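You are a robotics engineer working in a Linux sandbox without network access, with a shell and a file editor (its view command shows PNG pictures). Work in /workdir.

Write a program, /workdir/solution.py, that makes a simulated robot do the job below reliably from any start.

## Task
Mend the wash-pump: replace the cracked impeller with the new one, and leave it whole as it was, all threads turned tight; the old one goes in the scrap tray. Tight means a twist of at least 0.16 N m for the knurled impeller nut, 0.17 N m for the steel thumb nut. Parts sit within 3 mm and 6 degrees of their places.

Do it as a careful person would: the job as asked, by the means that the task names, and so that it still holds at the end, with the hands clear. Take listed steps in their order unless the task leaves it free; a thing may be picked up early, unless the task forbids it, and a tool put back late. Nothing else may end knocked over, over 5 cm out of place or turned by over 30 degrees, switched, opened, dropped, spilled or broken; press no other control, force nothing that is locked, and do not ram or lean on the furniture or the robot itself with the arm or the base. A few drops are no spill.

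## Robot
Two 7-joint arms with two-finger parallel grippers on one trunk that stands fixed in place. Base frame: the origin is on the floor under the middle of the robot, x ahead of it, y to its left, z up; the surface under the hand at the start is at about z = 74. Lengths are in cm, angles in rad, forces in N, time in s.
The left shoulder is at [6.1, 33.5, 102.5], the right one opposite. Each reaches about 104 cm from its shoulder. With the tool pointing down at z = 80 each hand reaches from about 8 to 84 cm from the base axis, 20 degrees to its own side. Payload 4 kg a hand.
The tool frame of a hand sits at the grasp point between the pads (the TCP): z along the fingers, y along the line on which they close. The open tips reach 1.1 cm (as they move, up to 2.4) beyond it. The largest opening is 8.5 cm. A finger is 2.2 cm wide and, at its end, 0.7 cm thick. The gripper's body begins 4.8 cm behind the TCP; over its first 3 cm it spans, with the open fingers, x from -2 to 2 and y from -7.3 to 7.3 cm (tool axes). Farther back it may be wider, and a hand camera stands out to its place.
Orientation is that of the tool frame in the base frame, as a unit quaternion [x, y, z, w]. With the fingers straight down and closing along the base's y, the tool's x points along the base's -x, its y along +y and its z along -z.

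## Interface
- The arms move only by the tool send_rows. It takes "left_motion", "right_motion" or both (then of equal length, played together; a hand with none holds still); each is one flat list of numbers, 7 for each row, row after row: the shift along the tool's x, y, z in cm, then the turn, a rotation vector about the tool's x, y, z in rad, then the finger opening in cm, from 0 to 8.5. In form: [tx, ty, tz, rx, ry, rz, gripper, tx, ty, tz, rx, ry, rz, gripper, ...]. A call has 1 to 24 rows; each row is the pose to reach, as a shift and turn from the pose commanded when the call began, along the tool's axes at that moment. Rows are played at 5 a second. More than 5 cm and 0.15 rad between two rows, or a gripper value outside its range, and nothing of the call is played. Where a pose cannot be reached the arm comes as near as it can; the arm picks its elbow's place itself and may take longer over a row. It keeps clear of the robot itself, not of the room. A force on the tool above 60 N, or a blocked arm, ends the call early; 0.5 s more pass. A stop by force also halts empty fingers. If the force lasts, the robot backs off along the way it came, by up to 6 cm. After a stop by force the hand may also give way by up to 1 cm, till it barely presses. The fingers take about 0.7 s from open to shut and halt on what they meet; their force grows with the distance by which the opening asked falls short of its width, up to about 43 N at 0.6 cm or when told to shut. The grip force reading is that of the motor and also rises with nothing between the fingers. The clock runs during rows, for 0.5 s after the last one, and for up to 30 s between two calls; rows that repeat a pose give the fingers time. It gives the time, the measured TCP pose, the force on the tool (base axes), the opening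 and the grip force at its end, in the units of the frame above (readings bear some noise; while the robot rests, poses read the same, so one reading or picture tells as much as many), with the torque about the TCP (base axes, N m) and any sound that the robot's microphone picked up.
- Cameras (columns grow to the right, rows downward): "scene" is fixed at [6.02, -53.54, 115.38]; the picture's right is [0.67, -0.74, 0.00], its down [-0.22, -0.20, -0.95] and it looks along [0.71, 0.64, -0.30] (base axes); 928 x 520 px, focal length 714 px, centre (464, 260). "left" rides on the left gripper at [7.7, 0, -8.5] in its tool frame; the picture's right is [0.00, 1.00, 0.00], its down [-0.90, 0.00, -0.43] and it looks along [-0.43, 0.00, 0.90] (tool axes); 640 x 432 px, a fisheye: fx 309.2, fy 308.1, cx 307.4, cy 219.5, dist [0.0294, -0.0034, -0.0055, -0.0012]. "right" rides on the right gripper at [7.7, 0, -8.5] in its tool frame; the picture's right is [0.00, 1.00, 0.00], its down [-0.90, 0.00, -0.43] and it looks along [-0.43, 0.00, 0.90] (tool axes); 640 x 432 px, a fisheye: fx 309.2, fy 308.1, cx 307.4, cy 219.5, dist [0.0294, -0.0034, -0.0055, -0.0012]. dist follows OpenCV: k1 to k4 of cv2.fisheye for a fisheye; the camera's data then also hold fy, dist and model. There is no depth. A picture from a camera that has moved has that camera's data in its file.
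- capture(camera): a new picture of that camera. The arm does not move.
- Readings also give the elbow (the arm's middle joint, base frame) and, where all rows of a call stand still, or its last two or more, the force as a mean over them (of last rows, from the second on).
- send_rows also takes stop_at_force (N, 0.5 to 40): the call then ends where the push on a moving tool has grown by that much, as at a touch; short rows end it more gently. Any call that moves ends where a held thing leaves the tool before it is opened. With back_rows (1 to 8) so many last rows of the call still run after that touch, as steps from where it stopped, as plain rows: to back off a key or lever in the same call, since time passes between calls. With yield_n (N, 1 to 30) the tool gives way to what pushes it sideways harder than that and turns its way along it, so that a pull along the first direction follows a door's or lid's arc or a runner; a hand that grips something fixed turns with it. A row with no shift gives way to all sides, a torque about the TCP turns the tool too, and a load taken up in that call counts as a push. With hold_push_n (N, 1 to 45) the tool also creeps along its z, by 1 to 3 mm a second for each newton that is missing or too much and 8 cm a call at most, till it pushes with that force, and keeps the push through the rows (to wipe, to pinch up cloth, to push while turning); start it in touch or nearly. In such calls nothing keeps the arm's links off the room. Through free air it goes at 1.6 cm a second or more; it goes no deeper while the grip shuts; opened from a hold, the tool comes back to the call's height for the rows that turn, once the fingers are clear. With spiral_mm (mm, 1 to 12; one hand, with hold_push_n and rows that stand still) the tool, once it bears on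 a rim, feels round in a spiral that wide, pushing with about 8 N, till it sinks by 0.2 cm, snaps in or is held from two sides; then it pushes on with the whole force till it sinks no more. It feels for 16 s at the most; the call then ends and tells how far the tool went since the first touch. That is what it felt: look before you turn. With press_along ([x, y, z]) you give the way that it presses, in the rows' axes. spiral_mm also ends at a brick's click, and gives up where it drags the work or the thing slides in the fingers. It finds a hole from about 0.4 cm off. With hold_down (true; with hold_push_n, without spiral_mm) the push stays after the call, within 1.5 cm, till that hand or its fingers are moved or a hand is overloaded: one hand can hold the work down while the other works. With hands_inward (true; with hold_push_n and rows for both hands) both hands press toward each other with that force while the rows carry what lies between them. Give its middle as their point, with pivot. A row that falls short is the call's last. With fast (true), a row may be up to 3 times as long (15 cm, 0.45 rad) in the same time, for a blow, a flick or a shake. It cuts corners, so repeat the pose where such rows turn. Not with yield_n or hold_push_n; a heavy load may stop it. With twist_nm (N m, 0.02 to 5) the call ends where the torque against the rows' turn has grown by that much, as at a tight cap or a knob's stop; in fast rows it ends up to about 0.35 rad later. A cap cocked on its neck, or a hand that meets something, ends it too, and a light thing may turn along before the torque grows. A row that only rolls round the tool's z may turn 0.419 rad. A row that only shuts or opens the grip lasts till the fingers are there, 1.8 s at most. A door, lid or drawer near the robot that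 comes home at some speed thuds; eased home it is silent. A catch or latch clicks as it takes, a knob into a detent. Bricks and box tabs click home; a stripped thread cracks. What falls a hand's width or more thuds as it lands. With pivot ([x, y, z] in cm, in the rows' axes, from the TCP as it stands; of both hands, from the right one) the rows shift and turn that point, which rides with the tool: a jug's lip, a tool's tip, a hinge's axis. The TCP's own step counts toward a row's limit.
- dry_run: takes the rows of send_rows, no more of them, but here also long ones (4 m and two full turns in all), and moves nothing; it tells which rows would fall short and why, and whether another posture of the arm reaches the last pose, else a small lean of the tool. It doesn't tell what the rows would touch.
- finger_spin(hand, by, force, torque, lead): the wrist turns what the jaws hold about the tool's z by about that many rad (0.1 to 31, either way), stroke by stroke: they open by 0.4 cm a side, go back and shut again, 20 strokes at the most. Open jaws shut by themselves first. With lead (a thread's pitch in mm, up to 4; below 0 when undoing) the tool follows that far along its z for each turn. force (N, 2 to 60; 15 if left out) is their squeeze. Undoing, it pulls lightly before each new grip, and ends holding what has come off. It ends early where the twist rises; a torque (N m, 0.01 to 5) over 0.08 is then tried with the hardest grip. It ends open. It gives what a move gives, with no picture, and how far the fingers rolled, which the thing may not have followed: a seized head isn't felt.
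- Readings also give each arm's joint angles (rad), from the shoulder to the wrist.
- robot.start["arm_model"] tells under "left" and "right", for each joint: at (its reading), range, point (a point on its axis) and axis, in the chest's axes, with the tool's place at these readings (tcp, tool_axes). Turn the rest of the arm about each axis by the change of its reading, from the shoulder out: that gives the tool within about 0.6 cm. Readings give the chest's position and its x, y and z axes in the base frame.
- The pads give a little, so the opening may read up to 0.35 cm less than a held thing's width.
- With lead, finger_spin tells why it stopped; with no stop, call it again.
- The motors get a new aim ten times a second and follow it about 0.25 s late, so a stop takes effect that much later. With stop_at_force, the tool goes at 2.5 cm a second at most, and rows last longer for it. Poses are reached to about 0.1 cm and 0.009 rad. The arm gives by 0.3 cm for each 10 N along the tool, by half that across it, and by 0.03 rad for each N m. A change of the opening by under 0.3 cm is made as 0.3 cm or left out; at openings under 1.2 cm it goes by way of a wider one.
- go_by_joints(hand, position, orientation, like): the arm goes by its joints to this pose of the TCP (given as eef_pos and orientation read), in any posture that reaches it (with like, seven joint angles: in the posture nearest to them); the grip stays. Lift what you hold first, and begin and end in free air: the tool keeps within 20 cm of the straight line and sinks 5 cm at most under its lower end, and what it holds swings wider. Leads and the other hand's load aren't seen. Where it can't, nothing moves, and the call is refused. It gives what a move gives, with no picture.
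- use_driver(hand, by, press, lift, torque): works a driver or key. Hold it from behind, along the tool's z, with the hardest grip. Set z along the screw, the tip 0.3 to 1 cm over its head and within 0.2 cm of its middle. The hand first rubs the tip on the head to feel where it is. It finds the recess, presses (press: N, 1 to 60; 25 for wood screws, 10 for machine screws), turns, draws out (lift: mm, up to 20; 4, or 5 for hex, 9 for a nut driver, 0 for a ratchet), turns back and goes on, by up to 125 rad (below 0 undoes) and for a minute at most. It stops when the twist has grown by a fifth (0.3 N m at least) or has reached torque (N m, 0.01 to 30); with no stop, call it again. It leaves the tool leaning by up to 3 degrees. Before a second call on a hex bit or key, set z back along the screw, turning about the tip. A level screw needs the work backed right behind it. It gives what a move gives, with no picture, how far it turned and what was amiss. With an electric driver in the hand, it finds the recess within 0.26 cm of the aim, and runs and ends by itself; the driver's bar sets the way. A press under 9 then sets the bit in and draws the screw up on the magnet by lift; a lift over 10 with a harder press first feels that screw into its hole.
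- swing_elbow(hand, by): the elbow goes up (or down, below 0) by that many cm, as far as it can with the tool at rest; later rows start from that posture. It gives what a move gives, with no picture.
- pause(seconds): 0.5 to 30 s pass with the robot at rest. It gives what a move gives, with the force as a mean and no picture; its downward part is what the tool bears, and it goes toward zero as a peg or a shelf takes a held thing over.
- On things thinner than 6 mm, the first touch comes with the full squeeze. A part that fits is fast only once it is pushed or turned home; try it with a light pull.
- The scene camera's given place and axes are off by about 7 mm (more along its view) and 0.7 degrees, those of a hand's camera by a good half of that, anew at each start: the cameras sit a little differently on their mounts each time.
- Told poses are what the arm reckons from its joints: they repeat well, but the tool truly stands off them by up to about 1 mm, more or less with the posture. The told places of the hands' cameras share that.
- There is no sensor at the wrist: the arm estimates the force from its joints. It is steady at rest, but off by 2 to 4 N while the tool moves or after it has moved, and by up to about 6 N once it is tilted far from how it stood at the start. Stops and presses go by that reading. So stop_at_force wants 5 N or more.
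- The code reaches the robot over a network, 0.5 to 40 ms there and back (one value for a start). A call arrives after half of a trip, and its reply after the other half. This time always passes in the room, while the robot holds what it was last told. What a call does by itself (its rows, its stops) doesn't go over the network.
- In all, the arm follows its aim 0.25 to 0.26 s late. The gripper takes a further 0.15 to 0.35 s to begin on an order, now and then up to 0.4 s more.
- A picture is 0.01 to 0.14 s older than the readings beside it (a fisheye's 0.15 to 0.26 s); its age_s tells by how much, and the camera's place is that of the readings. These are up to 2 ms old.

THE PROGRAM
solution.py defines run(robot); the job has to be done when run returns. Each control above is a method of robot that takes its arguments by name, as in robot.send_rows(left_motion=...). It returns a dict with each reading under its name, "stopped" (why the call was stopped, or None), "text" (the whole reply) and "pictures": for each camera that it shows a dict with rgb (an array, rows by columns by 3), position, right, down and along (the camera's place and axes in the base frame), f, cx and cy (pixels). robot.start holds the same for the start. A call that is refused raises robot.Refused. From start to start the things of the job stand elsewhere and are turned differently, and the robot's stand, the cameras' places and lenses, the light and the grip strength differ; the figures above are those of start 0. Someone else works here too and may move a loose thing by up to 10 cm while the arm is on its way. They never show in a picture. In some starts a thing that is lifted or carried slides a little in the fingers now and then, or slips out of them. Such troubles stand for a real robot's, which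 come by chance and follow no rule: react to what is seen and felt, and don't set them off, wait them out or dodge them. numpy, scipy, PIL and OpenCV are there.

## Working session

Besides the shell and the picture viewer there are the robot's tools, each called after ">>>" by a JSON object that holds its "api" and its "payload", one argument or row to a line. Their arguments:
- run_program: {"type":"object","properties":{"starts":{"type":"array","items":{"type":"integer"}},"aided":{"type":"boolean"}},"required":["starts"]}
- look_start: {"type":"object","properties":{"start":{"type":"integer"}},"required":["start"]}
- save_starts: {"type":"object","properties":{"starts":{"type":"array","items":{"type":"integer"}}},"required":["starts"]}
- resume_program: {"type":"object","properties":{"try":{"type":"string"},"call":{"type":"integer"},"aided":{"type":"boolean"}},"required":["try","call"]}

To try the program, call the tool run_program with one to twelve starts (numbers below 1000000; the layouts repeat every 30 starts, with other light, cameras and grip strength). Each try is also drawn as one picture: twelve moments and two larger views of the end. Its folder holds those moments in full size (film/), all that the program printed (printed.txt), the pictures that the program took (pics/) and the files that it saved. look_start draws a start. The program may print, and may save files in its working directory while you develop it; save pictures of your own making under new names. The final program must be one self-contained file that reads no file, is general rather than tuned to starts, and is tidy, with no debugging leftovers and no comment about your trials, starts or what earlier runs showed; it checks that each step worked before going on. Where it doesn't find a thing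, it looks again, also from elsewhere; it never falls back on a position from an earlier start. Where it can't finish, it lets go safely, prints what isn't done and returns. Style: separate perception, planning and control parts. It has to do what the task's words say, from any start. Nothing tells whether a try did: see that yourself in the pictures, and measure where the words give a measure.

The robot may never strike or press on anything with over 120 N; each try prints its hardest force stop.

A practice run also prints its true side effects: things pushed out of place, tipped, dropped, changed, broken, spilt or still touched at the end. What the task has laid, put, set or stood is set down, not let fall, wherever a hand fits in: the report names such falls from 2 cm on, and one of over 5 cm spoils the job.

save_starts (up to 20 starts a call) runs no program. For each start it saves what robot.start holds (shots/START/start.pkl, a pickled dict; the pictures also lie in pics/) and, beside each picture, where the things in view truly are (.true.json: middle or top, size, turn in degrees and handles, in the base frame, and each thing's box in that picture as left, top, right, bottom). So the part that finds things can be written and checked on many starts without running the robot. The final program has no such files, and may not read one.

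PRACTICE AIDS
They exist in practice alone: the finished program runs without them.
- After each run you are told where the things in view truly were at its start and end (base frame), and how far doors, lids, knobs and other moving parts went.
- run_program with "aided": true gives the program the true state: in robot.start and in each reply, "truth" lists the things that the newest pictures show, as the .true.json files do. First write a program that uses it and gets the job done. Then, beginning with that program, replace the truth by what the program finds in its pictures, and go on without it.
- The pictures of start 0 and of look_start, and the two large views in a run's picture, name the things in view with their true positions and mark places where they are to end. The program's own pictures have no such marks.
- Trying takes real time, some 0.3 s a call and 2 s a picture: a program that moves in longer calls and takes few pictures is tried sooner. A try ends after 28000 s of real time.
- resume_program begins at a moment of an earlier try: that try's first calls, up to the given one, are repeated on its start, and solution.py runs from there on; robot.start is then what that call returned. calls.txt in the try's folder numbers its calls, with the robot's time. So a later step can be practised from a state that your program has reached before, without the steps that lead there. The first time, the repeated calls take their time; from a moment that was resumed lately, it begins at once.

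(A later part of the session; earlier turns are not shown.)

View /workdir/my/a.png

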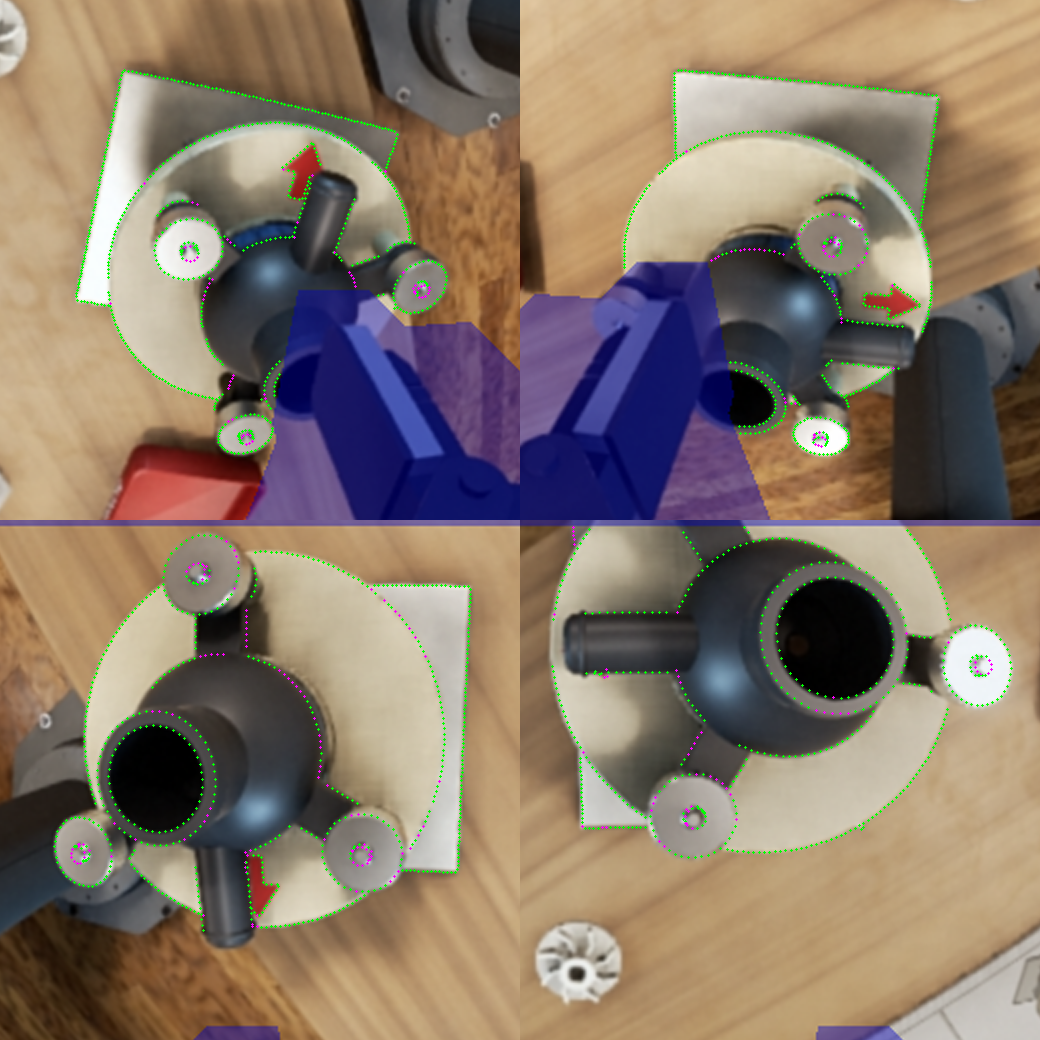

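```bash
cd /workdir; ls; ls src dev runs | head -80; wc -l src/*.py
```

```text
__pycache__
data
dev
my
pics
runs
shots
solution.py
src
start0
dev:
G.json
base.py
build.sh
conf.json
data.py
e1.py
e2.py
e3.py
e4.py
e5.py
e6.py
e7.py
ed.py
lib.py
s1.py
t_cal.py
t_find.py
t_geo.py
t_map.py
t_ortho.py
t_parts.py
t_parts2.py
t_plan.py
t_rep.py
t_yaw.py
trace.py

runs:
003_start2
004_start2
005_start2
005_start4
006_start0
006_start1
006_start18
006_start22
006_start27
006_start8
007_start1
008_start1
009_start1
010_start0
010_start1
010_start10
010_start11
010_start2
010_start3
010_start4
010_start5
010_start6
010_start7
010_start8
010_start9
011_start12
011_start13
011_start14
011_start15
011_start16
011_start17
011_start18
011_start19
011_start20
011_start21
011_start22
011_start23
012_start24
012_start25
012_start26
012_start27
012_start28
012_start29
013_start1
013_start2
013_start3

src:
p0_head.py
p1_geom.py
p2_shapes.py
    8 src/p0_head.py
   80 src/p1_geom.py
  196 src/p2_shapes.py
  187 src/p3_vision.py
  146 src/p4_find.py
  318 src/p5_plan.py
  253 src/p6_control.py
  189 src/p7_scout.py
  291 src/p8_job.py
 1668 total
```

```bash
cd /workdir; cat src/p0*.py src/p1*.py src/p2*.py
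```

```text
import math
from dataclasses import dataclass
from functools import cached_property, partial
from itertools import chain

import cv2
import numpy as np
from scipy.spatial.transform import Rotation


# ----------------------------------------------------------------------------
# Geometry (cm, rad; base frame unless said otherwise)
# ----------------------------------------------------------------------------

UP = np.array([0.0, 0.0, 1.0])


def rotation(vector):
    return Rotation.from_rotvec(vector).as_matrix()


def rotation_vector(matrix):
    return Rotation.from_matrix(matrix).as_rotvec()


def heading(angle):
    return np.array([math.cos(angle), math.sin(angle), 0.0])


def bearing(vector):
    return math.atan2(vector[1], vector[0])


def flat_distance(a, b):
    return math.hypot(a[0] - b[0], a[1] - b[1])


def wrap(angle, period=2 * math.pi):
    return (angle + period / 2) % period - period / 2


def at_height(point, z):
    return np.array([point[0], point[1], z], float)


class Pose:
    """Where a thing's own frame stands."""

    def __init__(self, origin, axes):
        self.origin = np.array(origin, float)
        self.axes = np.array(axes, float)

    @classmethod
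    def upright(cls, origin, yaw=0.0):
        return cls(origin, rotation(UP * yaw))

    @property
    def yaw(self):
        return bearing(self.axes[:, 0])

    @property
    def tilt(self):
        return math.acos(min(1.0, self.axes[2, 2]))

    @property
    def level(self):
        return self.tilt < 0.02

    def to_world(self, points):
        return np.asarray(points) @ self.axes.T + self.origin

    def to_own(self, points):
        return (np.asarray(points) - self.origin) @ self.axes

    def carrying(self, inner):
        """The pose in the world of something that has the pose inner in this frame."""
        return Pose(self.to_world(inner.origin), self.axes @ inner.axes)

    def within(self, outer):
        return Pose(outer.to_own(self.origin), outer.axes.T @ self.axes)

    def nudged(self, step):
        return Pose(self.origin + step[:3], rotation(step[3:]) @ self.axes)


def finger_reach(opening):
    """How far the fingertips stand beyond the TCP."""
    return math.sqrt(5.72 ** 2 - (opening / 2 - 0.57) ** 2) - 3.33


# ----------------------------------------------------------------------------
# What the robot and the parts look like
# ----------------------------------------------------------------------------

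TABLE = 74.0
SHOULDER = np.array([6.1, -33.5, 102.5])
CAMERA_PLACE = np.array([7.7, 0.0, -8.5])
CAMERA_AXES = np.array([[0.0, -0.902, -0.431], [1.0, 0.0, 0.0], [0.0, -0.431, 0.902]])
EDGE_STEP = 0.2


class Shape:
    """Edges to look for, and upright solids that hide them, in a thing's own frame."""

    def __init__(self):
        self.points = np.zeros((0, 3))
        self.tangents = np.zeros((0, 3))
        self.radii = np.zeros(0)
        self.depths = np.zeros(0)
        self.solids = np.zeros((0, 5))

    @property
    def size(self):
        return len(self.points)

    def _add(self, points, tangents, radius=0.0, depth=0.0):
        self.points = np.vstack([self.points, points])
        self.tangents = np.vstack([self.tangents, np.broadcast_to(tangents, points.shape)])
        self.radii = np.concatenate([self.radii, np.full(len(points), radius)])
        self.depths = np.concatenate([self.depths, np.full(len(points), depth)])
        return self

    def circle(self, radius, z, at=(0, 0), depth=0.0, span=(-math.pi, math.pi)):
        """A level rim. Where a wall of that depth under it faces the eye, the wall's foot counts."""
        count = max(12, round(radius * (span[1] - span[0]) / EDGE_STEP))
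        angles = span[0] + (np.arange(count) + 0.5) * (span[1] - span[0]) / count
        out = np.stack([np.cos(angles), np.sin(angles), 0 * angles], 1)
        return self._add(out * radius + at_height(at, z), np.cross(UP, out), depth=depth)

    def line(self, start, end, radius=0.0, depth=0.0):
        """A straight edge or, with a radius, one side of a round rod's outline."""
        run = np.subtract(end, start)
        count = max(2, round(np.linalg.norm(run) / EDGE_STEP))
        steps = (np.arange(count)[:, None] + 0.5) / count
        return self._add(start + steps * run, run / np.linalg.norm(run), radius, depth)

    def polygon(self, corners, z, depth=0.0):
        for start, end in zip(corners, corners[1:] + corners[:1]):
            self.line((*start, z), (*end, z), depth=depth)
        return self

    def rod(self, start, end, radius):
        return self.line(start, end, radius).line(start, end, -radius)

    def solid(self, radius, bottom, top, at=(0, 0)):
        self.solids = np.vstack([self.solids, [at[0], at[1], radius, bottom, top]])
        return self

    def drum(self, radius, bottom, top, at=(0, 0)):
        """An upright cylinder with its top rim and sides."""
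        self.circle(radius, top, at).rod(at_height(at, bottom), at_height(at, top), radius)
        return self.solid(radius, bottom, top, at)

    def add(self, other, origin=(0, 0, 0), yaw=0.0, edges=True):
        pose = Pose.upright(origin, yaw)
        if edges:
            self.points = np.vstack([self.points, pose.to_world(other.points)])
            self.tangents = np.vstack([self.tangents, other.tangents @ pose.axes.T])
            self.radii = np.concatenate([self.radii, other.radii])
            self.depths = np.concatenate([self.depths, other.depths])
        for x, y, radius, bottom, top in other.solids:
            self.solid(radius, bottom + origin[2], top + origin[2], pose.to_world([x, y, 0]))
        return self

    def outline(self, eye):
        side = np.cross(self.tangents, self.points - eye)
        side *= (self.radii / (np.linalg.norm(side, axis=1) + 1e-9))[:, None]
        faces_eye = (np.cross(self.tangents, UP) * (eye - self.points)).sum(1) > 0
        return self.points + side - np.outer(self.depths * faces_eye, UP)

    def hidden(self, points, eye):
        ray = (eye - points)[:, None]
        start = points[:, None, :2] - self.solids[:, :2]
        rise = np.maximum(ray[..., 2], 1e-3)
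        enter = np.maximum((self.solids[:, 3] - points[:, 2:]) / rise, 0)
        leave = (self.solids[:, 4] - points[:, 2:]) / rise
        closest = -(start * ray[..., :2]).sum(2) / ((ray[..., :2] ** 2).sum(2) + 1e-9)
        closest = np.minimum(np.maximum(closest, enter), leave)
        miss = np.linalg.norm(start + closest[..., None] * ray[..., :2], axis=2)
        margin = np.minimum(0.08 * closest * rise, 0.15) - 0.04
        return ((leave > enter + 1e-3) & (miss < self.solids[:, 2] + margin)).any(1)

    def seen_from(self, eye):
        points = self.outline(eye)
        visible = ~self.hidden(points, eye)
        return points[visible], self.tangents[visible]


# The pump's own frame lies on the table under its shaft, with x toward the red arrow.
FLANGE_TOP = 7.6
PIN_TOP = 11.9
PIPE_TOP = 14.8
STUD_ANGLES = np.radians([60, 180, 300])
STUD_CIRCLE = 5.8
PLATE_CORNERS = [(-6.8, -7.8), (6.8, -7.8), (6.8, 7.8), (-6.8, 7.8)]
PUMP_RADIUS = 10.3
TRAY_CORNER = (6.0, 5.0)
TRAY_HEIGHT = 2.8
TRAY_FLOOR = 0.4


def body_shape():
    shape = Shape().circle(7.2, FLANGE_TOP, depth=1.0).solid(7.2, 6.6, FLANGE_TOP).solid(4.5, 0.8, 6.6)
    shape.polygon(PLATE_CORNERS, 0.8, depth=0.3)
    shape.polygon([(4.2, -0.35), (5.38, -0.35), (5.38, -1.02), (6.8, 0), (5.38, 1.02), (5.38, 0.35),
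                   (4.2, 0.35)], FLANGE_TOP)
    stud = Shape().drum(0.3, 10.3, PIN_TOP, (STUD_CIRCLE, 0)).solid(0.6, FLANGE_TOP, 9.6, (STUD_CIRCLE, 0))
    for angle in STUD_ANGLES:
        shape.add(stud, yaw=angle)
    return shape.solid(0.4, FLANGE_TOP, PIN_TOP)


def cover_shape():
    shape = Shape().circle(1.8, 5.23).circle(1.43, 5.23).circle(3.35, 0.85, depth=0.7)
    shape.solid(1.8, 0, 5.23).solid(2.6, 0, 2.5).solid(3.1, 0, 1.5).rod((3.5, 0, 1.19), (6.0, 0, 1.19), 0.88)
    for x in (3.4, 4.2, 5.0, 5.8, 6.3):
        shape.solid(0.65, 0.8, 1.6, (x, 0))
    lug = Shape().circle(1.09, 0.6, (STUD_CIRCLE, 0), 0.6, (-2.2, 2.2))
    lug.line((3.5, -0.78, 0.6), (4.9, -0.78, 0.6), depth=0.6).line((4.9, 0.78, 0.6), (3.5, 0.78, 0.6), depth=0.6)
    lug.solid(0.75, 0, 0.6, (3.4, 0)).solid(0.75, 0, 0.6, (4.3, 0)).solid(1.05, 0, 0.6, (STUD_CIRCLE, 0))
    for angle in STUD_ANGLES:
        shape.add(lug, yaw=angle)
    return shape


def washer_shape(radius, bore, height, depth=0.0):
    return Shape().circle(radius, height, depth=depth).circle(bore, height).solid(radius, 0, height)


def impeller_shape():
    return Shape().circle(2.19, 0.4, depth=0.4).add(washer_shape(0.9, 0.45, 1.8))


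def tray_shape():
    shape = Shape().polygon([(-6, -5), (6, -5), (6, 5), (-6, 5)], TRAY_HEIGHT, depth=TRAY_HEIGHT)
    return shape.polygon([(-5.7, -4.7), (5.7, -4.7), (5.7, 4.7), (-5.7, 4.7)], TRAY_HEIGHT)


@dataclass(frozen=True)
class Kind:
    """What is known of a sort of part. Heights count from its foot."""

    name: str
    shape: Shape
    radius: float                   # of its footprint
    height: float
    width: float                    # where the fingers take it
    grip: float                     # height of the TCP when they do
    gap: float                      # finger opening that slips over it
    squeeze: float = 0.62           # by how much the opening asked falls short of its width
    ways: int = 24                  # from how many sides the fingers fit round it on the pump
    marks: Shape = None             # its round features, if it is not round as a whole
    pitch: float = 0.0              # of its thread
    tight: float = 0.0              # twist that counts as tight, N m


THREAD_TURNS = 6.0
PIPE_MOUTH = Shape().circle(1.8, 5.23).circle(1.43, 5.23)
THUMB_NUT = Kind("steel thumb nut", washer_shape(1.245, 0.31, 1.4), 1.25, 1.4, 2.49, 2.55, 3.4,
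                 pitch=0.1, tight=0.17)
COVER = Kind("cover", cover_shape(), 7.0, 5.2, 3.6, 5.7, 5.2, squeeze=1.1, marks=PIPE_MOUTH)
RING = Kind("diffuser ring", washer_shape(3.0, 1.43, 2.0), 3.0, 2.0, 6.0, 2.45, 7.2, ways=6)
IMPELLER_NUT = Kind("knurled impeller nut", washer_shape(1.2, 0.44, 1.3, depth=1.3), 1.2, 1.3, 2.38, 2.55, 3.35,
                    pitch=0.125, tight=0.16)
COLLAR = Kind("thrust collar", washer_shape(1.08, 0.48, 0.8), 1.1, 0.8, 2.16, 2.5, 3.3)
IMPELLER = Kind("impeller", impeller_shape(), 2.2, 1.8, 1.8, 3.6, 2.9, squeeze=1.0)
PUMP = Kind("pump", body_shape(), PUMP_RADIUS, PIPE_TOP, 3.6, 15.3, 5.4, squeeze=2.0)


class Part:
    """One part, with its seat in the pump's frame and where it is now."""

    def __init__(self, kind, seat, fitted=True, name=None):
        self.kind = kind
        self.name = name or kind.name
        self.seat = np.array(seat, float)
        self.fitted = fitted
        self.turns = 0.0            # how far a nut is undone
        self.pose = None            # where it was last known to stand, when it is off the pump

    @property
    def place(self):
        """Where its foot is in the pump's frame while it is on the pump."""
        return self.seat + UP * self.kind.pitch * np.clip(self.turns, 0.0, THREAD_TURNS)
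```

```bash
cd /workdir; cat src/p3*.py src/p4*.py
```

```text
# ----------------------------------------------------------------------------
# Perception: pictures, and fitting a known shape to their edges
# ----------------------------------------------------------------------------

class Mount:
    """How far the hand camera sits off its told place: shift and turn in its own axes."""

    SPREAD = np.array([0.4, 0.4, 0.4, 0.008, 0.008, 0.008])

    def __init__(self):
        self.error = np.zeros(6)


class View:
    """One picture of the hand camera."""

    def __init__(self, picture, opening, mount):
        self.mount = mount
        self.told = Pose(picture["position"], Rotation.from_matrix(
            np.array([picture["right"], picture["down"], picture["along"]]).T).as_matrix())
        self.focal = np.float32([picture["f"], picture["fy"]])
        self.centre = np.float32([picture["cx"], picture["cy"]])
        self.distortion = np.float32([*picture["dist"][::-1], 1.0])
        self.rgb = cv2.GaussianBlur(np.asarray(picture["rgb"], np.float32) / 255, (0, 0), 0.7)
        lab = cv2.cvtColor(self.rgb, cv2.COLOR_RGB2Lab) * np.float32([1, 1.5, 1.5])
        self.slope_u = cv2.Sobel(lab, -1, 1, 0, scale=1 / 8)
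        self.slope_v = cv2.Sobel(lab, -1, 0, 1, scale=1 / 8)
        self.clear = self._clear_of_fingers(opening)

    @cached_property
    def grain(self):
        """Which way the edges run around each pixel, as the doubled angle of their normal."""
        uu, vv, uv = ((a * b).sum(2) for a, b in ((self.slope_u,) * 2, (self.slope_v,) * 2,
                                                 (self.slope_u, self.slope_v)))
        field = np.dstack([uu - vv, 2 * uv]) * (self.clear / (uu + vv + 16))[..., None]
        return cv2.GaussianBlur(field, (0, 0), 1.2)

    def lens(self, rays):
        off_axis = np.hypot(rays[..., 0], rays[..., 1]) + 1e-9
        angle = np.minimum(np.arctan2(off_axis, rays[..., 2]), 1.5)
        bent = angle * np.polyval(self.distortion, angle ** 2)
        return rays[..., :2] * (bent / off_axis)[..., None] * self.focal + self.centre

    def _clear_of_fingers(self, opening):
        """Mask of the pixels that show the room."""
        mask = np.zeros(self.rgb.shape[:2], np.uint8)
        cv2.circle(mask, tuple(int(c) for c in self.centre), 335, 1, -1)
        mask[:3] = mask[-35:] = mask[:, :3] = mask[:, -3:] = 0
        inner, tip = opening / 2 - 0.35, finger_reach(opening) + 0.3
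        for side in (-1, 1):
            for outline in ([(inner, tip), (inner + 1.5, tip), (inner + 2.0, -1.5), (inner, -1.5)],
                            [(inner, 0.0), (inner + 3.2, 0.0), (7.8, -4.5), (min(inner, 1.5), -4.5)]):
                corners = np.array([(x, side * y, z) for y, z in outline for x in (-2.0, 1.5)])
                pixels = self.lens((corners - CAMERA_PLACE) @ CAMERA_AXES)
                cv2.fillConvexPoly(mask, cv2.convexHull(pixels.astype(np.int32)), 0)
        return mask.astype(np.float32)

    def camera(self, error=None):
        error = self.mount.error if error is None else error
        return Pose(self.told.to_world(error[:3]), self.told.axes @ rotation(error[3:]))

    def project(self, points, error=None):
        return self.lens(self.camera(error).to_own(points))

    @staticmethod
    def sample(image, pixels):
        """The image's values at a 2-D array of pixel places."""
        return cv2.remap(image, pixels.astype(np.float32), None, cv2.INTER_LINEAR)

    def shows(self, pixels):
        return self.sample(self.clear, pixels) > 0.99

    def nearest_edges(self, pixels, normals, reach):
        """Offset along each normal to the likeliest edge, and that edge's strength (0 to 1)."""
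        offsets = np.arange(-reach - 1.0, reach + 1.25, 0.5)
        places = pixels[:, None] + offsets[None, :, None] * normals[:, None]
        du, dv = self.sample(self.slope_u, places), self.sample(self.slope_v, places)
        nu, nv = normals[:, 0, None, None], normals[:, 1, None, None]
        across = ((du * nu + dv * nv) ** 2).sum(2)
        along = ((du * nv - dv * nu) ** 2).sum(2)
        slope = np.sqrt(np.maximum(across - along, 0))
        before, here, after = slope[:, :-2], slope[:, 1:-1], slope[:, 2:]
        strength = np.where((here > before) & (here >= after), here ** 2 / (here ** 2 + 9.0), 0)
        best = np.argmax(strength * here ** 0.25 * np.exp(-(offsets[1:-1] / reach) ** 2), axis=1)
        rows = np.arange(len(pixels))
        a, b, c = before[rows, best], here[rows, best], after[rows, best]
        between = np.clip(0.25 * (c - a) / np.maximum(2 * b - a - c, 1e-6), -0.25, 0.25)
        return offsets[1:-1][best] + between, strength[rows, best]


class Match:
    """A shape's visible edge points in one view, each paired with the picture's nearest edge."""

    def __init__(self, view, shape, pose, reach):
        self.view = view
        points, tangents = shape.seen_from(pose.to_own(view.camera().origin))
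        pixels = view.project(pose.to_world(points))
        run = view.project(pose.to_world(points + 0.02 * tangents)) - pixels
        normals = run[:, ::-1] * [1, -1] / (np.linalg.norm(run, axis=1, keepdims=True) + 1e-9)
        shown = view.shows(pixels[None])[0]
        self.points, self.pixels, self.normals = points[shown], pixels[shown], normals[shown]
        self.offsets = self.strength = np.zeros(0)
        if shown.any():
            self.offsets, self.strength = view.nearest_edges(self.pixels, self.normals, reach)

    def weights(self, scale):
        return self.strength / (1 + (self.offsets / scale) ** 2) ** 2

    def shift(self, pose, error=None):
        """How far the points move along their normals with another pose or mount."""
        moved = self.view.project(pose.to_world(self.points), error)
        return ((moved - self.pixels) * self.normals).sum(1)


ON_TABLE = np.array([3.0, 3.0, 0.0, 0.0, 0.0, 0.0])
TURNING = np.array([3.0, 3.0, 0.0, 0.0, 0.0, 0.3])
TIPPING = np.array([3.0, 3.0, 0.0, 0.2, 0.2, 0.3])
ON_SEAT = np.array([0.05, 0.05, 0.3, 0.0, 0.0, 0.0])
FREE = np.array([3.0, 3.0, 1.0, 0.2, 0.2, 0.3])


def fit_shape(views, shape, pose, freedom, reaches=(8, 5, 3, 2, 2), calibrate=False):
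    """Moves pose (within freedom) till the shape's edges lie on those of the views.

    With calibrate the camera's mount is estimated too. Returns the pose and the
    share of the visible outline that the pictures confirm.
    """
    mount = views[0].mount
    spread = np.concatenate([freedom, Mount.SPREAD * calibrate])
    free = np.flatnonzero(spread)
    for reach in reaches:
        normal = np.diag(1 / spread[free] ** 2)
        right = -np.concatenate([np.zeros(6), mount.error])[free] / spread[free] ** 2
        for view in views:
            match = Match(view, shape, pose, reach)
            probes = np.eye(12)[free] * 1e-3
            slopes = np.array([match.shift(pose.nudged(p[:6]), mount.error + p[6:]) for p in probes]) * 1e3
            weighted = slopes * match.weights(0.6 * reach)
            normal += weighted @ slopes.T
            right += weighted @ match.offsets
        step = np.zeros(12)
        step[free] = np.linalg.solve(normal, right)
        pose = pose.nudged(step[:6])
        mount.error = mount.error + step[6:]
    return pose, agreement(views, shape, pose)


def agreement(views, shape, pose):
    votes = np.concatenate([Match(view, shape, pose, 2).weights(1.8) for view in views])
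    return votes.sum() / max(len(votes), 0.25 * len(views) * shape.size)


def evidence(view, shape, origins, axes, most_points):
    """A quick, lenient score of the shape at each of many origins."""
    typical = Pose(origins.mean(0), axes)
    points, tangents = shape.seen_from(typical.to_own(view.camera().origin))
    pick = np.linspace(0, len(points) - 1, min(most_points, len(points))).astype(int)
    camera = view.camera()
    places = camera.to_own(origins).astype(np.float32)[:, None]
    turn = (axes.T @ camera.axes).astype(np.float32)
    rays = places + points[pick].astype(np.float32) @ turn
    pixels = view.lens(rays)
    run = view.lens(rays + 0.05 * tangents[pick].astype(np.float32) @ turn) - pixels
    du, dv = run[..., 0], run[..., 1]
    grain = view.sample(view.grain, pixels)
    return ((grain[..., 0] * (dv * dv - du * du) - grain[..., 1] * 2 * du * dv) / (du * du + dv * dv + 1e-9)).mean(1)


def likely_places(view, shape, centre, radius, count):
    """The best few origins for a round, upright shape within radius of centre."""
    step = max(0.01 * np.linalg.norm(view.camera().origin - centre), radius / 150)
    span = np.arange(-radius, radius + step, step)
    grid = centre + np.stack([*np.meshgrid(span, span, indexing="ij"), np.zeros((len(span),) * 2)], -1)
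    score = np.array([evidence(view, shape, row, np.eye(3), 36) for row in grid], np.float32)
    peak = score >= cv2.dilate(score, np.ones((7, 7), np.uint8))
    return grid[peak][np.argsort(-score[peak])[:count]]


def likely_turns(view, shape, place, pivot, tilts, count):
    """The best few poses of a shape that has its point pivot where an upright one at place has it."""
    poses = [Pose(place + pivot - axes @ pivot, axes)
             for axes in (rotation(tilt) @ rotation(UP * yaw)
                          for tilt in tilts for yaw in np.arange(0, 2 * math.pi, 0.1))]
    scores = [evidence(view, shape, pose.origin[None], pose.axes, 250)[0] for pose in poses]
    return [poses[i] for i in np.argsort(scores)[::-1][:count]]


# ----------------------------------------------------------------------------
# Perception: finding the pump, the parts, the tray and the free table top
# ----------------------------------------------------------------------------

PUMP_SURE = 0.6
PUMP_KEPT = 0.5
PART_SURE = 0.55
HELD_SURE = 0.4
TRAY_SURE = 0.4
UPRIGHT = [np.zeros(3)]
LEANING = UPRIGHT + [0.12 * heading(angle) for angle in np.radians(range(0, 360, 60))]


def best_fit(view, shape, guesses, freedom):
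    fits = [fit_shape([view], shape, guess, freedom) for guess in guesses]
    return max(fits, key=lambda fit: fit[1], default=(None, 0.0))


def find_pump(view, shape, centre, radius, covered):
    """The pump's pose if the view shows it within radius of centre, else None."""
    if covered:
        marks, pivot, tilts, freedom = Shape().add(PIPE_MOUTH, UP * 9.6), UP * PIPE_TOP, LEANING, FREE
    else:
        marks, pivot, tilts, freedom = Shape().circle(7.2, FLANGE_TOP, depth=1.0), UP, UPRIGHT, TURNING
    for place in likely_places(view, marks, at_height(centre, TABLE), radius, 2):
        pose, score = best_fit(view, shape, likely_turns(view, shape, place, pivot, tilts, 3), freedom)
        if score > PUMP_SURE:
            return pose
    return None


def resting(pump):
    """The pump's pose with the lowest corner of its base plate on the table."""
    if pump.level:
        return Pose.upright(at_height(pump.origin, TABLE), pump.yaw)
    lowest = min(pump.to_world([*corner, 0.0])[2] for corner in PLATE_CORNERS)
    return Pose(pump.origin + UP * (TABLE - lowest), pump.axes)


def part_freedom(kind):
    return TURNING if kind.marks else ON_TABLE


def spot_part(view, kind, last, radius, possible):
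    """The best pose of an upright part within radius of its last pose, and its score."""
    places = likely_places(view, kind.marks or kind.shape, last.origin, radius, 20)
    places = [place for place in places if possible(view, place)][:4]
    if kind.marks:
        guesses = [pose for place in places for pose in likely_turns(view, kind.shape, place, UP, UPRIGHT, 2)]
    else:
        guesses = [Pose.upright(place, last.yaw) for place in places]
    return best_fit(view, kind.shape, guesses, part_freedom(kind))


def find_part(views, kind, last, radius, possible):
    """The pose of an upright part that at least two views agree on, else None.

    A view counts for a place only if possible(view, place) holds.
    """
    fits = [(None, PART_SURE)]
    for view in views:
        pose, score = spot_part(view, kind, last, radius, possible)
        if score > PART_SURE:
            witnesses = [other for other in views if possible(other, pose.origin)
                         and other.shows(other.project(pose.origin[None, None]))[0, 0]]
            if len(witnesses) > 1:
                fits.append(fit_shape(witnesses, kind.shape, pose, part_freedom(kind)))
    return max(fits, key=lambda fit: fit[1])[0]


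CELL = 0.4
GRID = np.stack(np.meshgrid(np.arange(38, 104, CELL), np.arange(-78, 50, CELL), [TABLE], indexing="ij"), -1)[:, :, 0]


def disc(radius):
    return cv2.getStructuringElement(cv2.MORPH_ELLIPSE, (2 * round(radius / CELL) + 1,) * 2)


def cells_near(point, radius):
    return np.linalg.norm(GRID[..., :2] - point[:2], axis=2) < radius


def cell_of(point):
    return tuple(np.clip(np.round((point[:2] - GRID[0, 0, :2]) / CELL).astype(int), 0, np.array(GRID.shape[:2]) - 1))


def distance_to_box(pose, corner):
    """Per cell, the distance to the level rectangle that has this corner in the pose's frame."""
    return np.linalg.norm(np.maximum(abs(pose.to_own(GRID)[..., :2]) - corner, 0), axis=2)


def tints(view, height):
    """Per cell of the grid: is it shown, its brightness, and its red over green and green over blue."""
    pixels = view.project(GRID + UP * height)
    light = np.log(view.sample(view.rgb, pixels) + 0.03)
    return view.shows(pixels), light[..., 1], light[..., :2] - light[..., 1:]


def find_tray(view):
    """The red tray's pose if the view shows it, else None."""
    shown, light, tint = tints(view, TRAY_HEIGHT / 2)
    red = shown & (tint[..., 0] - np.maximum(tint[..., 1], 0) > 0.2) & (light + tint[..., 0] > -1.5)
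    red = cv2.morphologyEx(red.astype(np.uint8), cv2.MORPH_CLOSE, disc(0.8))
    count, labels, stats, _ = cv2.connectedComponentsWithStats(cv2.morphologyEx(red, cv2.MORPH_OPEN, disc(1.2)))
    guesses = []
    for label in range(1, count):
        if 50 < stats[label, cv2.CC_STAT_AREA] * CELL ** 2 < 220:
            middle, _, angle = cv2.minAreaRect(GRID[labels == label][:, :2].astype(np.float32))
            guesses += [Pose.upright(at_height(middle, TABLE), math.radians(angle + turn)) for turn in (0, 90)]
    pose, score = best_fit(view, tray_shape(), guesses, TURNING)
    return pose if score > TRAY_SURE else None


def bare_wood(view, around):
    """The cells where the view shows the bare top of the table that the point around lies on."""
    shown, light, tint = tints(view, 0.0)
    sample = shown & cells_near(around, 28) & (GRID[..., 0] > around[0] - 8) & (tint.sum(2) > 0.2)
    if sample.sum() < 500:
        return np.zeros(shown.shape, bool)
    wood = np.median(tint[sample], axis=0)
    depth = tint @ wood / (wood @ wood)
    hue = tint @ [wood[1], -wood[0]] / np.linalg.norm(wood)
    step = cv2.morphologyEx(depth.astype(np.float32), cv2.MORPH_GRADIENT, np.ones((3, 3), np.uint8))
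    bare = shown & (abs(depth - 1) < 0.5) & (abs(hue) < 0.12) & (step < 0.2)
    bare &= light > np.median(light[sample]) - 0.9
    count, labels = cv2.connectedComponents(cv2.morphologyEx(bare.astype(np.uint8), cv2.MORPH_OPEN, disc(1.6)))
    return np.isin(labels, [label for label in range(1, count) if (sample & (labels == label)).sum() > 300])


class TableMap:
    """Per cell, how far the table's edge and the nearest foreign thing are."""

    def __init__(self, views, around, known):
        """known lists (place, radius) of the job's own things, which are no clutter."""
        votes = np.sum([bare_wood(view, around) for view in views], axis=0)
        chances = np.sum([view.shows(view.project(GRID)) for view in views], axis=0)
        cells = np.argwhere((votes >= 2) & (votes > 0.5 * chances))[:, ::-1]
        top = np.zeros(votes.shape, np.uint8)
        cv2.fillConvexPoly(top, cv2.convexHull(np.vstack([cells, cells + [0, len(top)]]).astype(np.int32)), 1)
        explained = np.any([votes > 0] + [cells_near(place, radius) for place, radius in known], axis=0)
        clutter = cv2.morphologyEx(top * ~explained, cv2.MORPH_OPEN, disc(3.2))
        self.to_edge = cv2.distanceTransform(top, cv2.DIST_L2, 5) * CELL
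        self.to_clutter = np.minimum(cv2.distanceTransform(1 - clutter, cv2.DIST_L2, 5) * CELL, 99)
        self.clutter = GRID[::5, ::5][clutter[::5, ::5] > 0]
```

```bash
cd /workdir; cat src/p5*.py
```

```text
# ----------------------------------------------------------------------------
# Planning: reach, clearance, and where things are put down
# ----------------------------------------------------------------------------

WRIST_BACK = 31.0           # from the TCP to the wrist
ARM_LENGTH = 72.5           # from the shoulder to the wrist, not quite stretched
PUMP_REACH = 62.5           # the pump's shaft stands no farther from the shoulder while it is worked on
PART_REACH = 70.5
ROLL_RANGE = 2.7            # to either side of the middle yaw
FINGERTIP = 2.33
HAND_RADIUS = 11.5
HOVER = 4.6                 # the hand looks at a part from this far above its grasp point
WIDE_OPEN = 8.5


class Stance:
    """The tool's orientation: straight down, rolled to yaw, then leant by a level rotation vector."""

    def __init__(self, yaw, lean=(0.0, 0.0, 0.0)):
        self.yaw = yaw
        self.lean = np.array(lean, float)

    @property
    def axes(self):
        return rotation(self.lean) @ rotation(UP * self.yaw) @ np.diag([-1.0, 1.0, -1.0])

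    @property
    def slant(self):
        return float(np.linalg.norm(self.lean))

    def turned(self, angle):
        return Stance(self.yaw + angle, rotation(UP * angle) @ self.lean)

    def toward(self, other, share):
        return Stance(self.yaw + (other.yaw - self.yaw) * share, self.lean + (other.lean - self.lean) * share)

    def reaches(self, point):
        return np.linalg.norm(point - WRIST_BACK * self.axes[:, 2] - SHOULDER) <= ARM_LENGTH

    def reaching(self, point):
        """This stance, leant outward as far as it takes to reach the point."""
        stance = self
        for slant in np.arange(0.0, 1.2, 0.02):
            if stance.reaches(point):
                break
            stance = Stance(self.yaw, np.cross(outward(point), UP) * slant)
        return stance


def outward(point):
    return heading(bearing(point - SHOULDER))


def middle_yaw(point):
    """The tool's yaw at this point when the wrist's roll joint is in the middle of its range."""
    return bearing(point - SHOULDER) - 2.95


def usable_yaw(yaw, point):
    return middle_yaw(point) + wrap(yaw - middle_yaw(point))


def stroke_start(point, way):
    """The stance from which the wrist turns a nut farthest; way is 1 to tighten, -1 to undo."""
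    return Stance(middle_yaw(point) + way * ROLL_RANGE)


def drawn_in(point, good):
    """The point, moved level toward the shoulder till good(point) holds."""
    places = (point - outward(point) * distance for distance in np.arange(0.0, 30.0, 0.5))
    return next(filter(good, places), point)


def hand_spheres(opening):
    """The hand as points (tool frame) with the radius that each keeps clear above itself."""
    half = [(0.0, opening / 2 + 0.4, finger_reach(opening), 1.2), (0.0, opening / 2 + 1.6, -1.5, 1.6),
            (0.0, 5.2, -4.0, 2.2)]
    return np.array(half + [(x, -y, z, r) for x, y, z, r in half] + [(0, 0, -4.8, 4.2), (7.7, 0, -6.0, 3.5)])


def clearance(tcp, stance, opening, obstacles):
    """The least level gap between the hand and the obstacles (x, y, radius, top) that rise to it."""
    spheres = hand_spheres(opening)
    places = Pose(tcp, stance.axes).to_world(spheres[:, :3])
    gaps = np.linalg.norm(places[:, None, :2] - obstacles[:, :2], axis=2) - spheres[:, 3:] - obstacles[:, 2]
    lowest = places[:, 2:] - spheres[:, 3:] * math.sin(stance.slant)
    return np.where(lowest < obstacles[:, 3] + 0.4, gaps, 99.0).min()


def grasp_point(part_pose, kind, stance):
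    """Where the TCP goes to take the part."""
    tips = kind.grip - FINGERTIP + 1.1 * math.sin(stance.slant)
    return part_pose.to_world(UP * tips) - FINGERTIP * stance.axes[:, 2]


class Bench:
    """What stands where."""

    def __init__(self):
        self.thumb_nuts = [Part(THUMB_NUT, STUD_CIRCLE * heading(angle) + UP * 10.2, name=f"thumb nut {number}")
                           for number, angle in enumerate(STUD_ANGLES, 1)]
        self.cover = Part(COVER, UP * 9.6)
        self.ring = Part(RING, UP * 7.6)
        self.impeller_nut = Part(IMPELLER_NUT, UP * 10.5)
        self.collar = Part(COLLAR, UP * 9.7)
        self.old_impeller = Part(IMPELLER, UP * 7.9, name="cracked impeller")
        self.new_impeller = Part(IMPELLER, UP * 7.9, fitted=False, name="new impeller")
        self.kept = [*self.thumb_nuts, self.cover, self.ring, self.impeller_nut, self.collar]
        self.parts = [*self.kept, self.old_impeller, self.new_impeller]
        self.pump = None
        self.tray = None
        self.table = None
        self.berths = {}            # the places kept free for the parts that come off
        self.spoilt = []            # (place, radius) where a part could not be put down

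    @property
    def closed(self):
        return self.cover.fitted and all(nut.fitted and nut.turns <= 0 for nut in self.thumb_nuts)

    def pump_shape(self):
        """The pump as it is now. Parts that have play on it only hide things."""
        shape = body_shape()
        for part in self.parts:
            if part.fitted:
                firm = (part.kind.pitch > 0 and part.turns <= 0) or (part is self.cover and self.closed)
                shape.add(part.kind.shape, part.place, edges=firm)
        return shape

    def seat_of(self, part):
        return self.pump.carrying(Pose.upright(part.place))

    def loose(self, but=None):
        return [part for part in self.parts if part.pose is not None and part is not but]

    def obstacles(self, but=None, pump=True, tray=True, clutter=True):
        """Upright cylinders (x, y, radius, top) round all that stands on the table."""
        things = []
        for part in self.loose(but):
            x, y, z = part.pose.origin
            things += [(x, y, part.kind.radius, z + min(part.kind.height, 2.1)),
                       (x, y, min(part.kind.radius, 3.0), z + part.kind.height)]
        if tray and self.tray is not None:
            things += [(*self.tray.to_world([x, y, 0])[:2], 3.3, TABLE + TRAY_HEIGHT)
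                       for x in (-3.4, 0, 3.4) for y in (-2.4, 2.4)]
        if pump and self.pump is not None:
            drums = [(0.83 * x, 0.85 * y, 1.7, 0.8) for x, y in PLATE_CORNERS]
            drums += [(0, 0, 8.2, 0.8), (0, 0, 7.2, PIN_TOP), (0, 0, 3.0, PIPE_TOP if self.cover.fitted else 0)]
            for x, y, radius, top in drums:
                place = self.pump.to_world([x, y, top])
                things.append((place[0], place[1], radius, place[2]))
        if clutter and self.table is not None:
            things += [(x, y, 1.0, TABLE + 27) for x, y, _ in self.table.clutter]
        return np.array(things + [(0, 0, 0, TABLE)])

    def highest_along(self, start, end, radius, pump=True):
        """The top of the tallest thing that comes within radius of the way."""
        things = self.obstacles(pump=pump, clutter=False)
        way = np.linspace(start[:2], end[:2], 30)
        gaps = np.linalg.norm(way[:, None] - things[:, :2], axis=2).min(0) - things[:, 2]
        return max([TABLE, *things[gaps < radius, 3]])

    def room_to_turn(self, point):
        return self.table is None or point[2] > TABLE + 27 or self.table.to_clutter[cell_of(point)] > HAND_RADIUS

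    def could_stand(self, part, view, place):
        """Whether the view could show the part on the table at this place."""
        if self.table.to_edge[cell_of(place)] == 0 or self.table.to_clutter[cell_of(place)] == 0:
            return False
        if any(flat_distance(place, other.pose.origin) < min(other.kind.radius, 3.3) + 0.5
               for other in self.loose(part)):
            return False
        top = self.pump.to_own(place + UP * part.kind.height)
        return not self.pump_shape().hidden(top[None], self.pump.to_own(view.camera().origin))[0]

    def choose_stance(self, part, pose, near):
        """How to take the part at pose or put it there: with room round the hand, at a yaw close to near."""
        kind = part.kind
        things = self.obstacles(but=part, pump=not part.fitted)
        radial = bearing(pose.origin - SHOULDER)

        def merit(stance):
            room = clearance(grasp_point(pose, kind, stance), stance, kind.gap, things)
            on_pump = stance.yaw + self.pump.yaw - pose.yaw
            strain = max(abs(stance.yaw - middle_yaw(pose.origin)),
                         abs(wrap(on_pump - middle_yaw(self.pump.origin)))) - 2.5
            askew = stance.slant * abs(math.sin(stance.yaw - radial))
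            return min(room, 1.5) - 5 * max(strain, 0) - 30 * askew - 0.1 * abs(stance.yaw - near)

        yaws = [usable_yaw(pose.yaw + 2 * math.pi * way / kind.ways, pose.origin) for way in range(kind.ways)]
        return max((Stance(yaw).reaching(pose.to_world(UP * (kind.grip + HOVER))) for yaw in yaws), key=merit)

    def fitting_stance(self, part, load, stance):
        """How to hold a part over its seat, if it has the pose load at this stance: turned as it was at first."""
        seat = self.seat_of(part)
        if part.kind.pitch:
            return stroke_start(seat.origin, 1)
        if stance.slant < 0.02:
            stance = Stance(stance.yaw)
        if part.kind is IMPELLER:
            return stance.turned(np.clip(stance.yaw - middle_yaw(seat.origin), -2.4, 2.4) + middle_yaw(seat.origin) - stance.yaw)
        return stance.turned(usable_yaw(stance.yaw + seat.yaw - load.yaw, seat.origin) - stance.yaw)

    def pump_stance(self, highest):
        """How to take the pump by its inlet pipe: the fingers close across the pump's tilt or the tool's lean."""
        point = self.pump.origin
        leaning = self.pump.level or not Stance(0.0).reaches(highest)
        across = bearing(outward(point) if leaning else self.pump.axes[:, 2])
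        yaws = [usable_yaw(across + turn, point) for turn in (0, math.pi)]
        things = self.obstacles(pump=False)

        def merit(yaw):
            room = clearance(self.pump.to_world(UP * PUMP.grip), Stance(yaw), PUMP.gap, things)
            return min(room, 1.0) - 5 * max(abs(yaw - middle_yaw(point)) - 2.6, 0)

        return Stance(max(yaws, key=merit)).reaching(highest)

    def scrap_stance(self, grip, near):
        """Where in the tray the held impeller is put, and with what stance."""
        toward_arm = self.tray.to_own(self.tray.origin - 2.0 * outward(self.tray.origin))
        spot = self.tray.to_world([*toward_arm[:2], TRAY_FLOOR])
        above = spot + UP * (IMPELLER.grip + HOVER)
        if not Stance(0.0).reaches(above):
            return spot, Stance(usable_yaw(bearing(spot - SHOULDER) + math.pi, spot)).reaching(above)
        yaws = middle_yaw(spot) + np.linspace(-2.4, 2.4, 17)
        things = self.obstacles(tray=False)

        def merit(stance):
            room = clearance(spot - stance.axes @ grip.origin, stance, IMPELLER.gap, things)
            return min(room, 1.5) - 0.1 * abs(stance.yaw - near)

        return spot, max(map(Stance, yaws), key=merit)

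    def in_tray(self, point):
        return (abs(self.tray.to_own(point)[:2]) < TRAY_CORNER).all()

    def choose_berth(self, part, pump, berths, keep_off=()):
        """The free place nearest to the pump where the hand can put the part down and take it again."""
        radius = part.kind.radius
        from_pump = np.linalg.norm(GRID - pump.origin, axis=2)
        fits = (self.table.to_edge > min(radius + 2.0, 6.0)) & (self.table.to_clutter > max(radius + 2.0, 7.0))
        fits &= cells_near(SHOULDER, PART_REACH) & (from_pump > max(12.5, radius + 8.5))
        fits &= distance_to_box(pump, PLATE_CORNERS[2]) > radius + 1.5
        fits &= distance_to_box(self.tray, TRAY_CORNER) > max(radius + 1.5, 4.0)
        for other in self.parts:
            place = berths.get(other) if other.pose is None else other.pose.origin
            if other is not part and place is not None:
                fits &= ~cells_near(place, radius + other.kind.radius + 2.5)
        for place, distance in keep_off:
            fits &= ~cells_near(place, distance)
        if not fits.any():
            return None
        cost = from_pump - np.minimum(self.table.to_edge, radius + 4.0)
        return GRID[fits][np.argmin(cost[fits])]

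    def berth_for(self, part):
        for berths in (self.berths, {}):
            place = self.choose_berth(part, self.pump, berths, self.spoilt)
            if place is not None:
                return place
        raise Failure(f"there is no room for the {part.name}")

    def lay_out(self, pump):
        """A berth for each part that comes off, or None if they do not all find one."""
        berths = {}
        for part in sorted(self.kept, key=lambda part: -part.kind.radius):
            berths[part] = self.choose_berth(part, pump, berths)
            if berths[part] is None:
                return None
        return berths

    def pump_places(self, reach, slack):
        """The cells within reach where the pump can stand."""
        fits = cells_near(SHOULDER, reach) & (self.table.to_edge > 8.0 - slack)
        fits &= self.table.to_clutter > 14.0 - slack
        fits &= distance_to_box(self.tray, TRAY_CORNER) > PUMP_RADIUS + 1.0 - slack
        if self.new_impeller.pose is not None:
            around = Pose.upright(self.new_impeller.pose.origin, self.pump.yaw)
            fits &= ~cells_near(around.origin, 13.2 - slack) & (distance_to_box(around, PLATE_CORNERS[2]) > 4.5 - slack)
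        elif not self.pump.level:
            raised_side = self.pump.origin - 5.5 * heading(bearing(self.pump.axes[:, 2]))
            fits &= ~cells_near(raised_side, 15.0 - slack)
        return fits

    def nearest_first(self, cells):
        return sorted(GRID[::2, ::3][cells[::2, ::3]], key=lambda place: flat_distance(place, self.pump.origin))

    def pump_stands_well(self):
        return (self.pump.level and self.pump_places(PUMP_REACH + 1.2, 1.5)[cell_of(self.pump.origin)]
                and self.lay_out(self.pump) is not None)

    def choose_work_place(self):
        """The nearest place for the pump that leaves room for all its parts, if possible with some to spare."""
        for slack, shifts in ((0.0, (0.0, -1.5, 1.5)), (0.8, (0.0, -1.0, 1.0)), (0.8, (0.0,))):
            for place in self.nearest_first(self.pump_places(PUMP_REACH + slack / 2, slack)):
                if all(self.lay_out(Pose.upright(place + [0, shift, 0], self.pump.yaw)) for shift in shifts):
                    return place
        return None

    def choose_side_place(self):
        """Any place for the pump that frees what it stands on."""
        for slack in (0.0, 1.0, 2.0, 3.0):
            places = self.nearest_first(self.pump_places(PART_REACH, slack))
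            if places:
                return places[0]
        return None

    def choose_spare_berth(self):
        """A place for the new impeller from where it leaves the pump a work place."""
        spare, pose = self.new_impeller, self.new_impeller.pose
        spare.pose = None
        place, berth = self.choose_work_place(), None
        if place is not None:
            pump = Pose.upright(place, self.pump.yaw)
            berth = self.choose_berth(spare, pump, self.lay_out(pump), [(place, 15.0), (self.pump.origin, 13.0)])
        spare.pose = pose
        return berth
```

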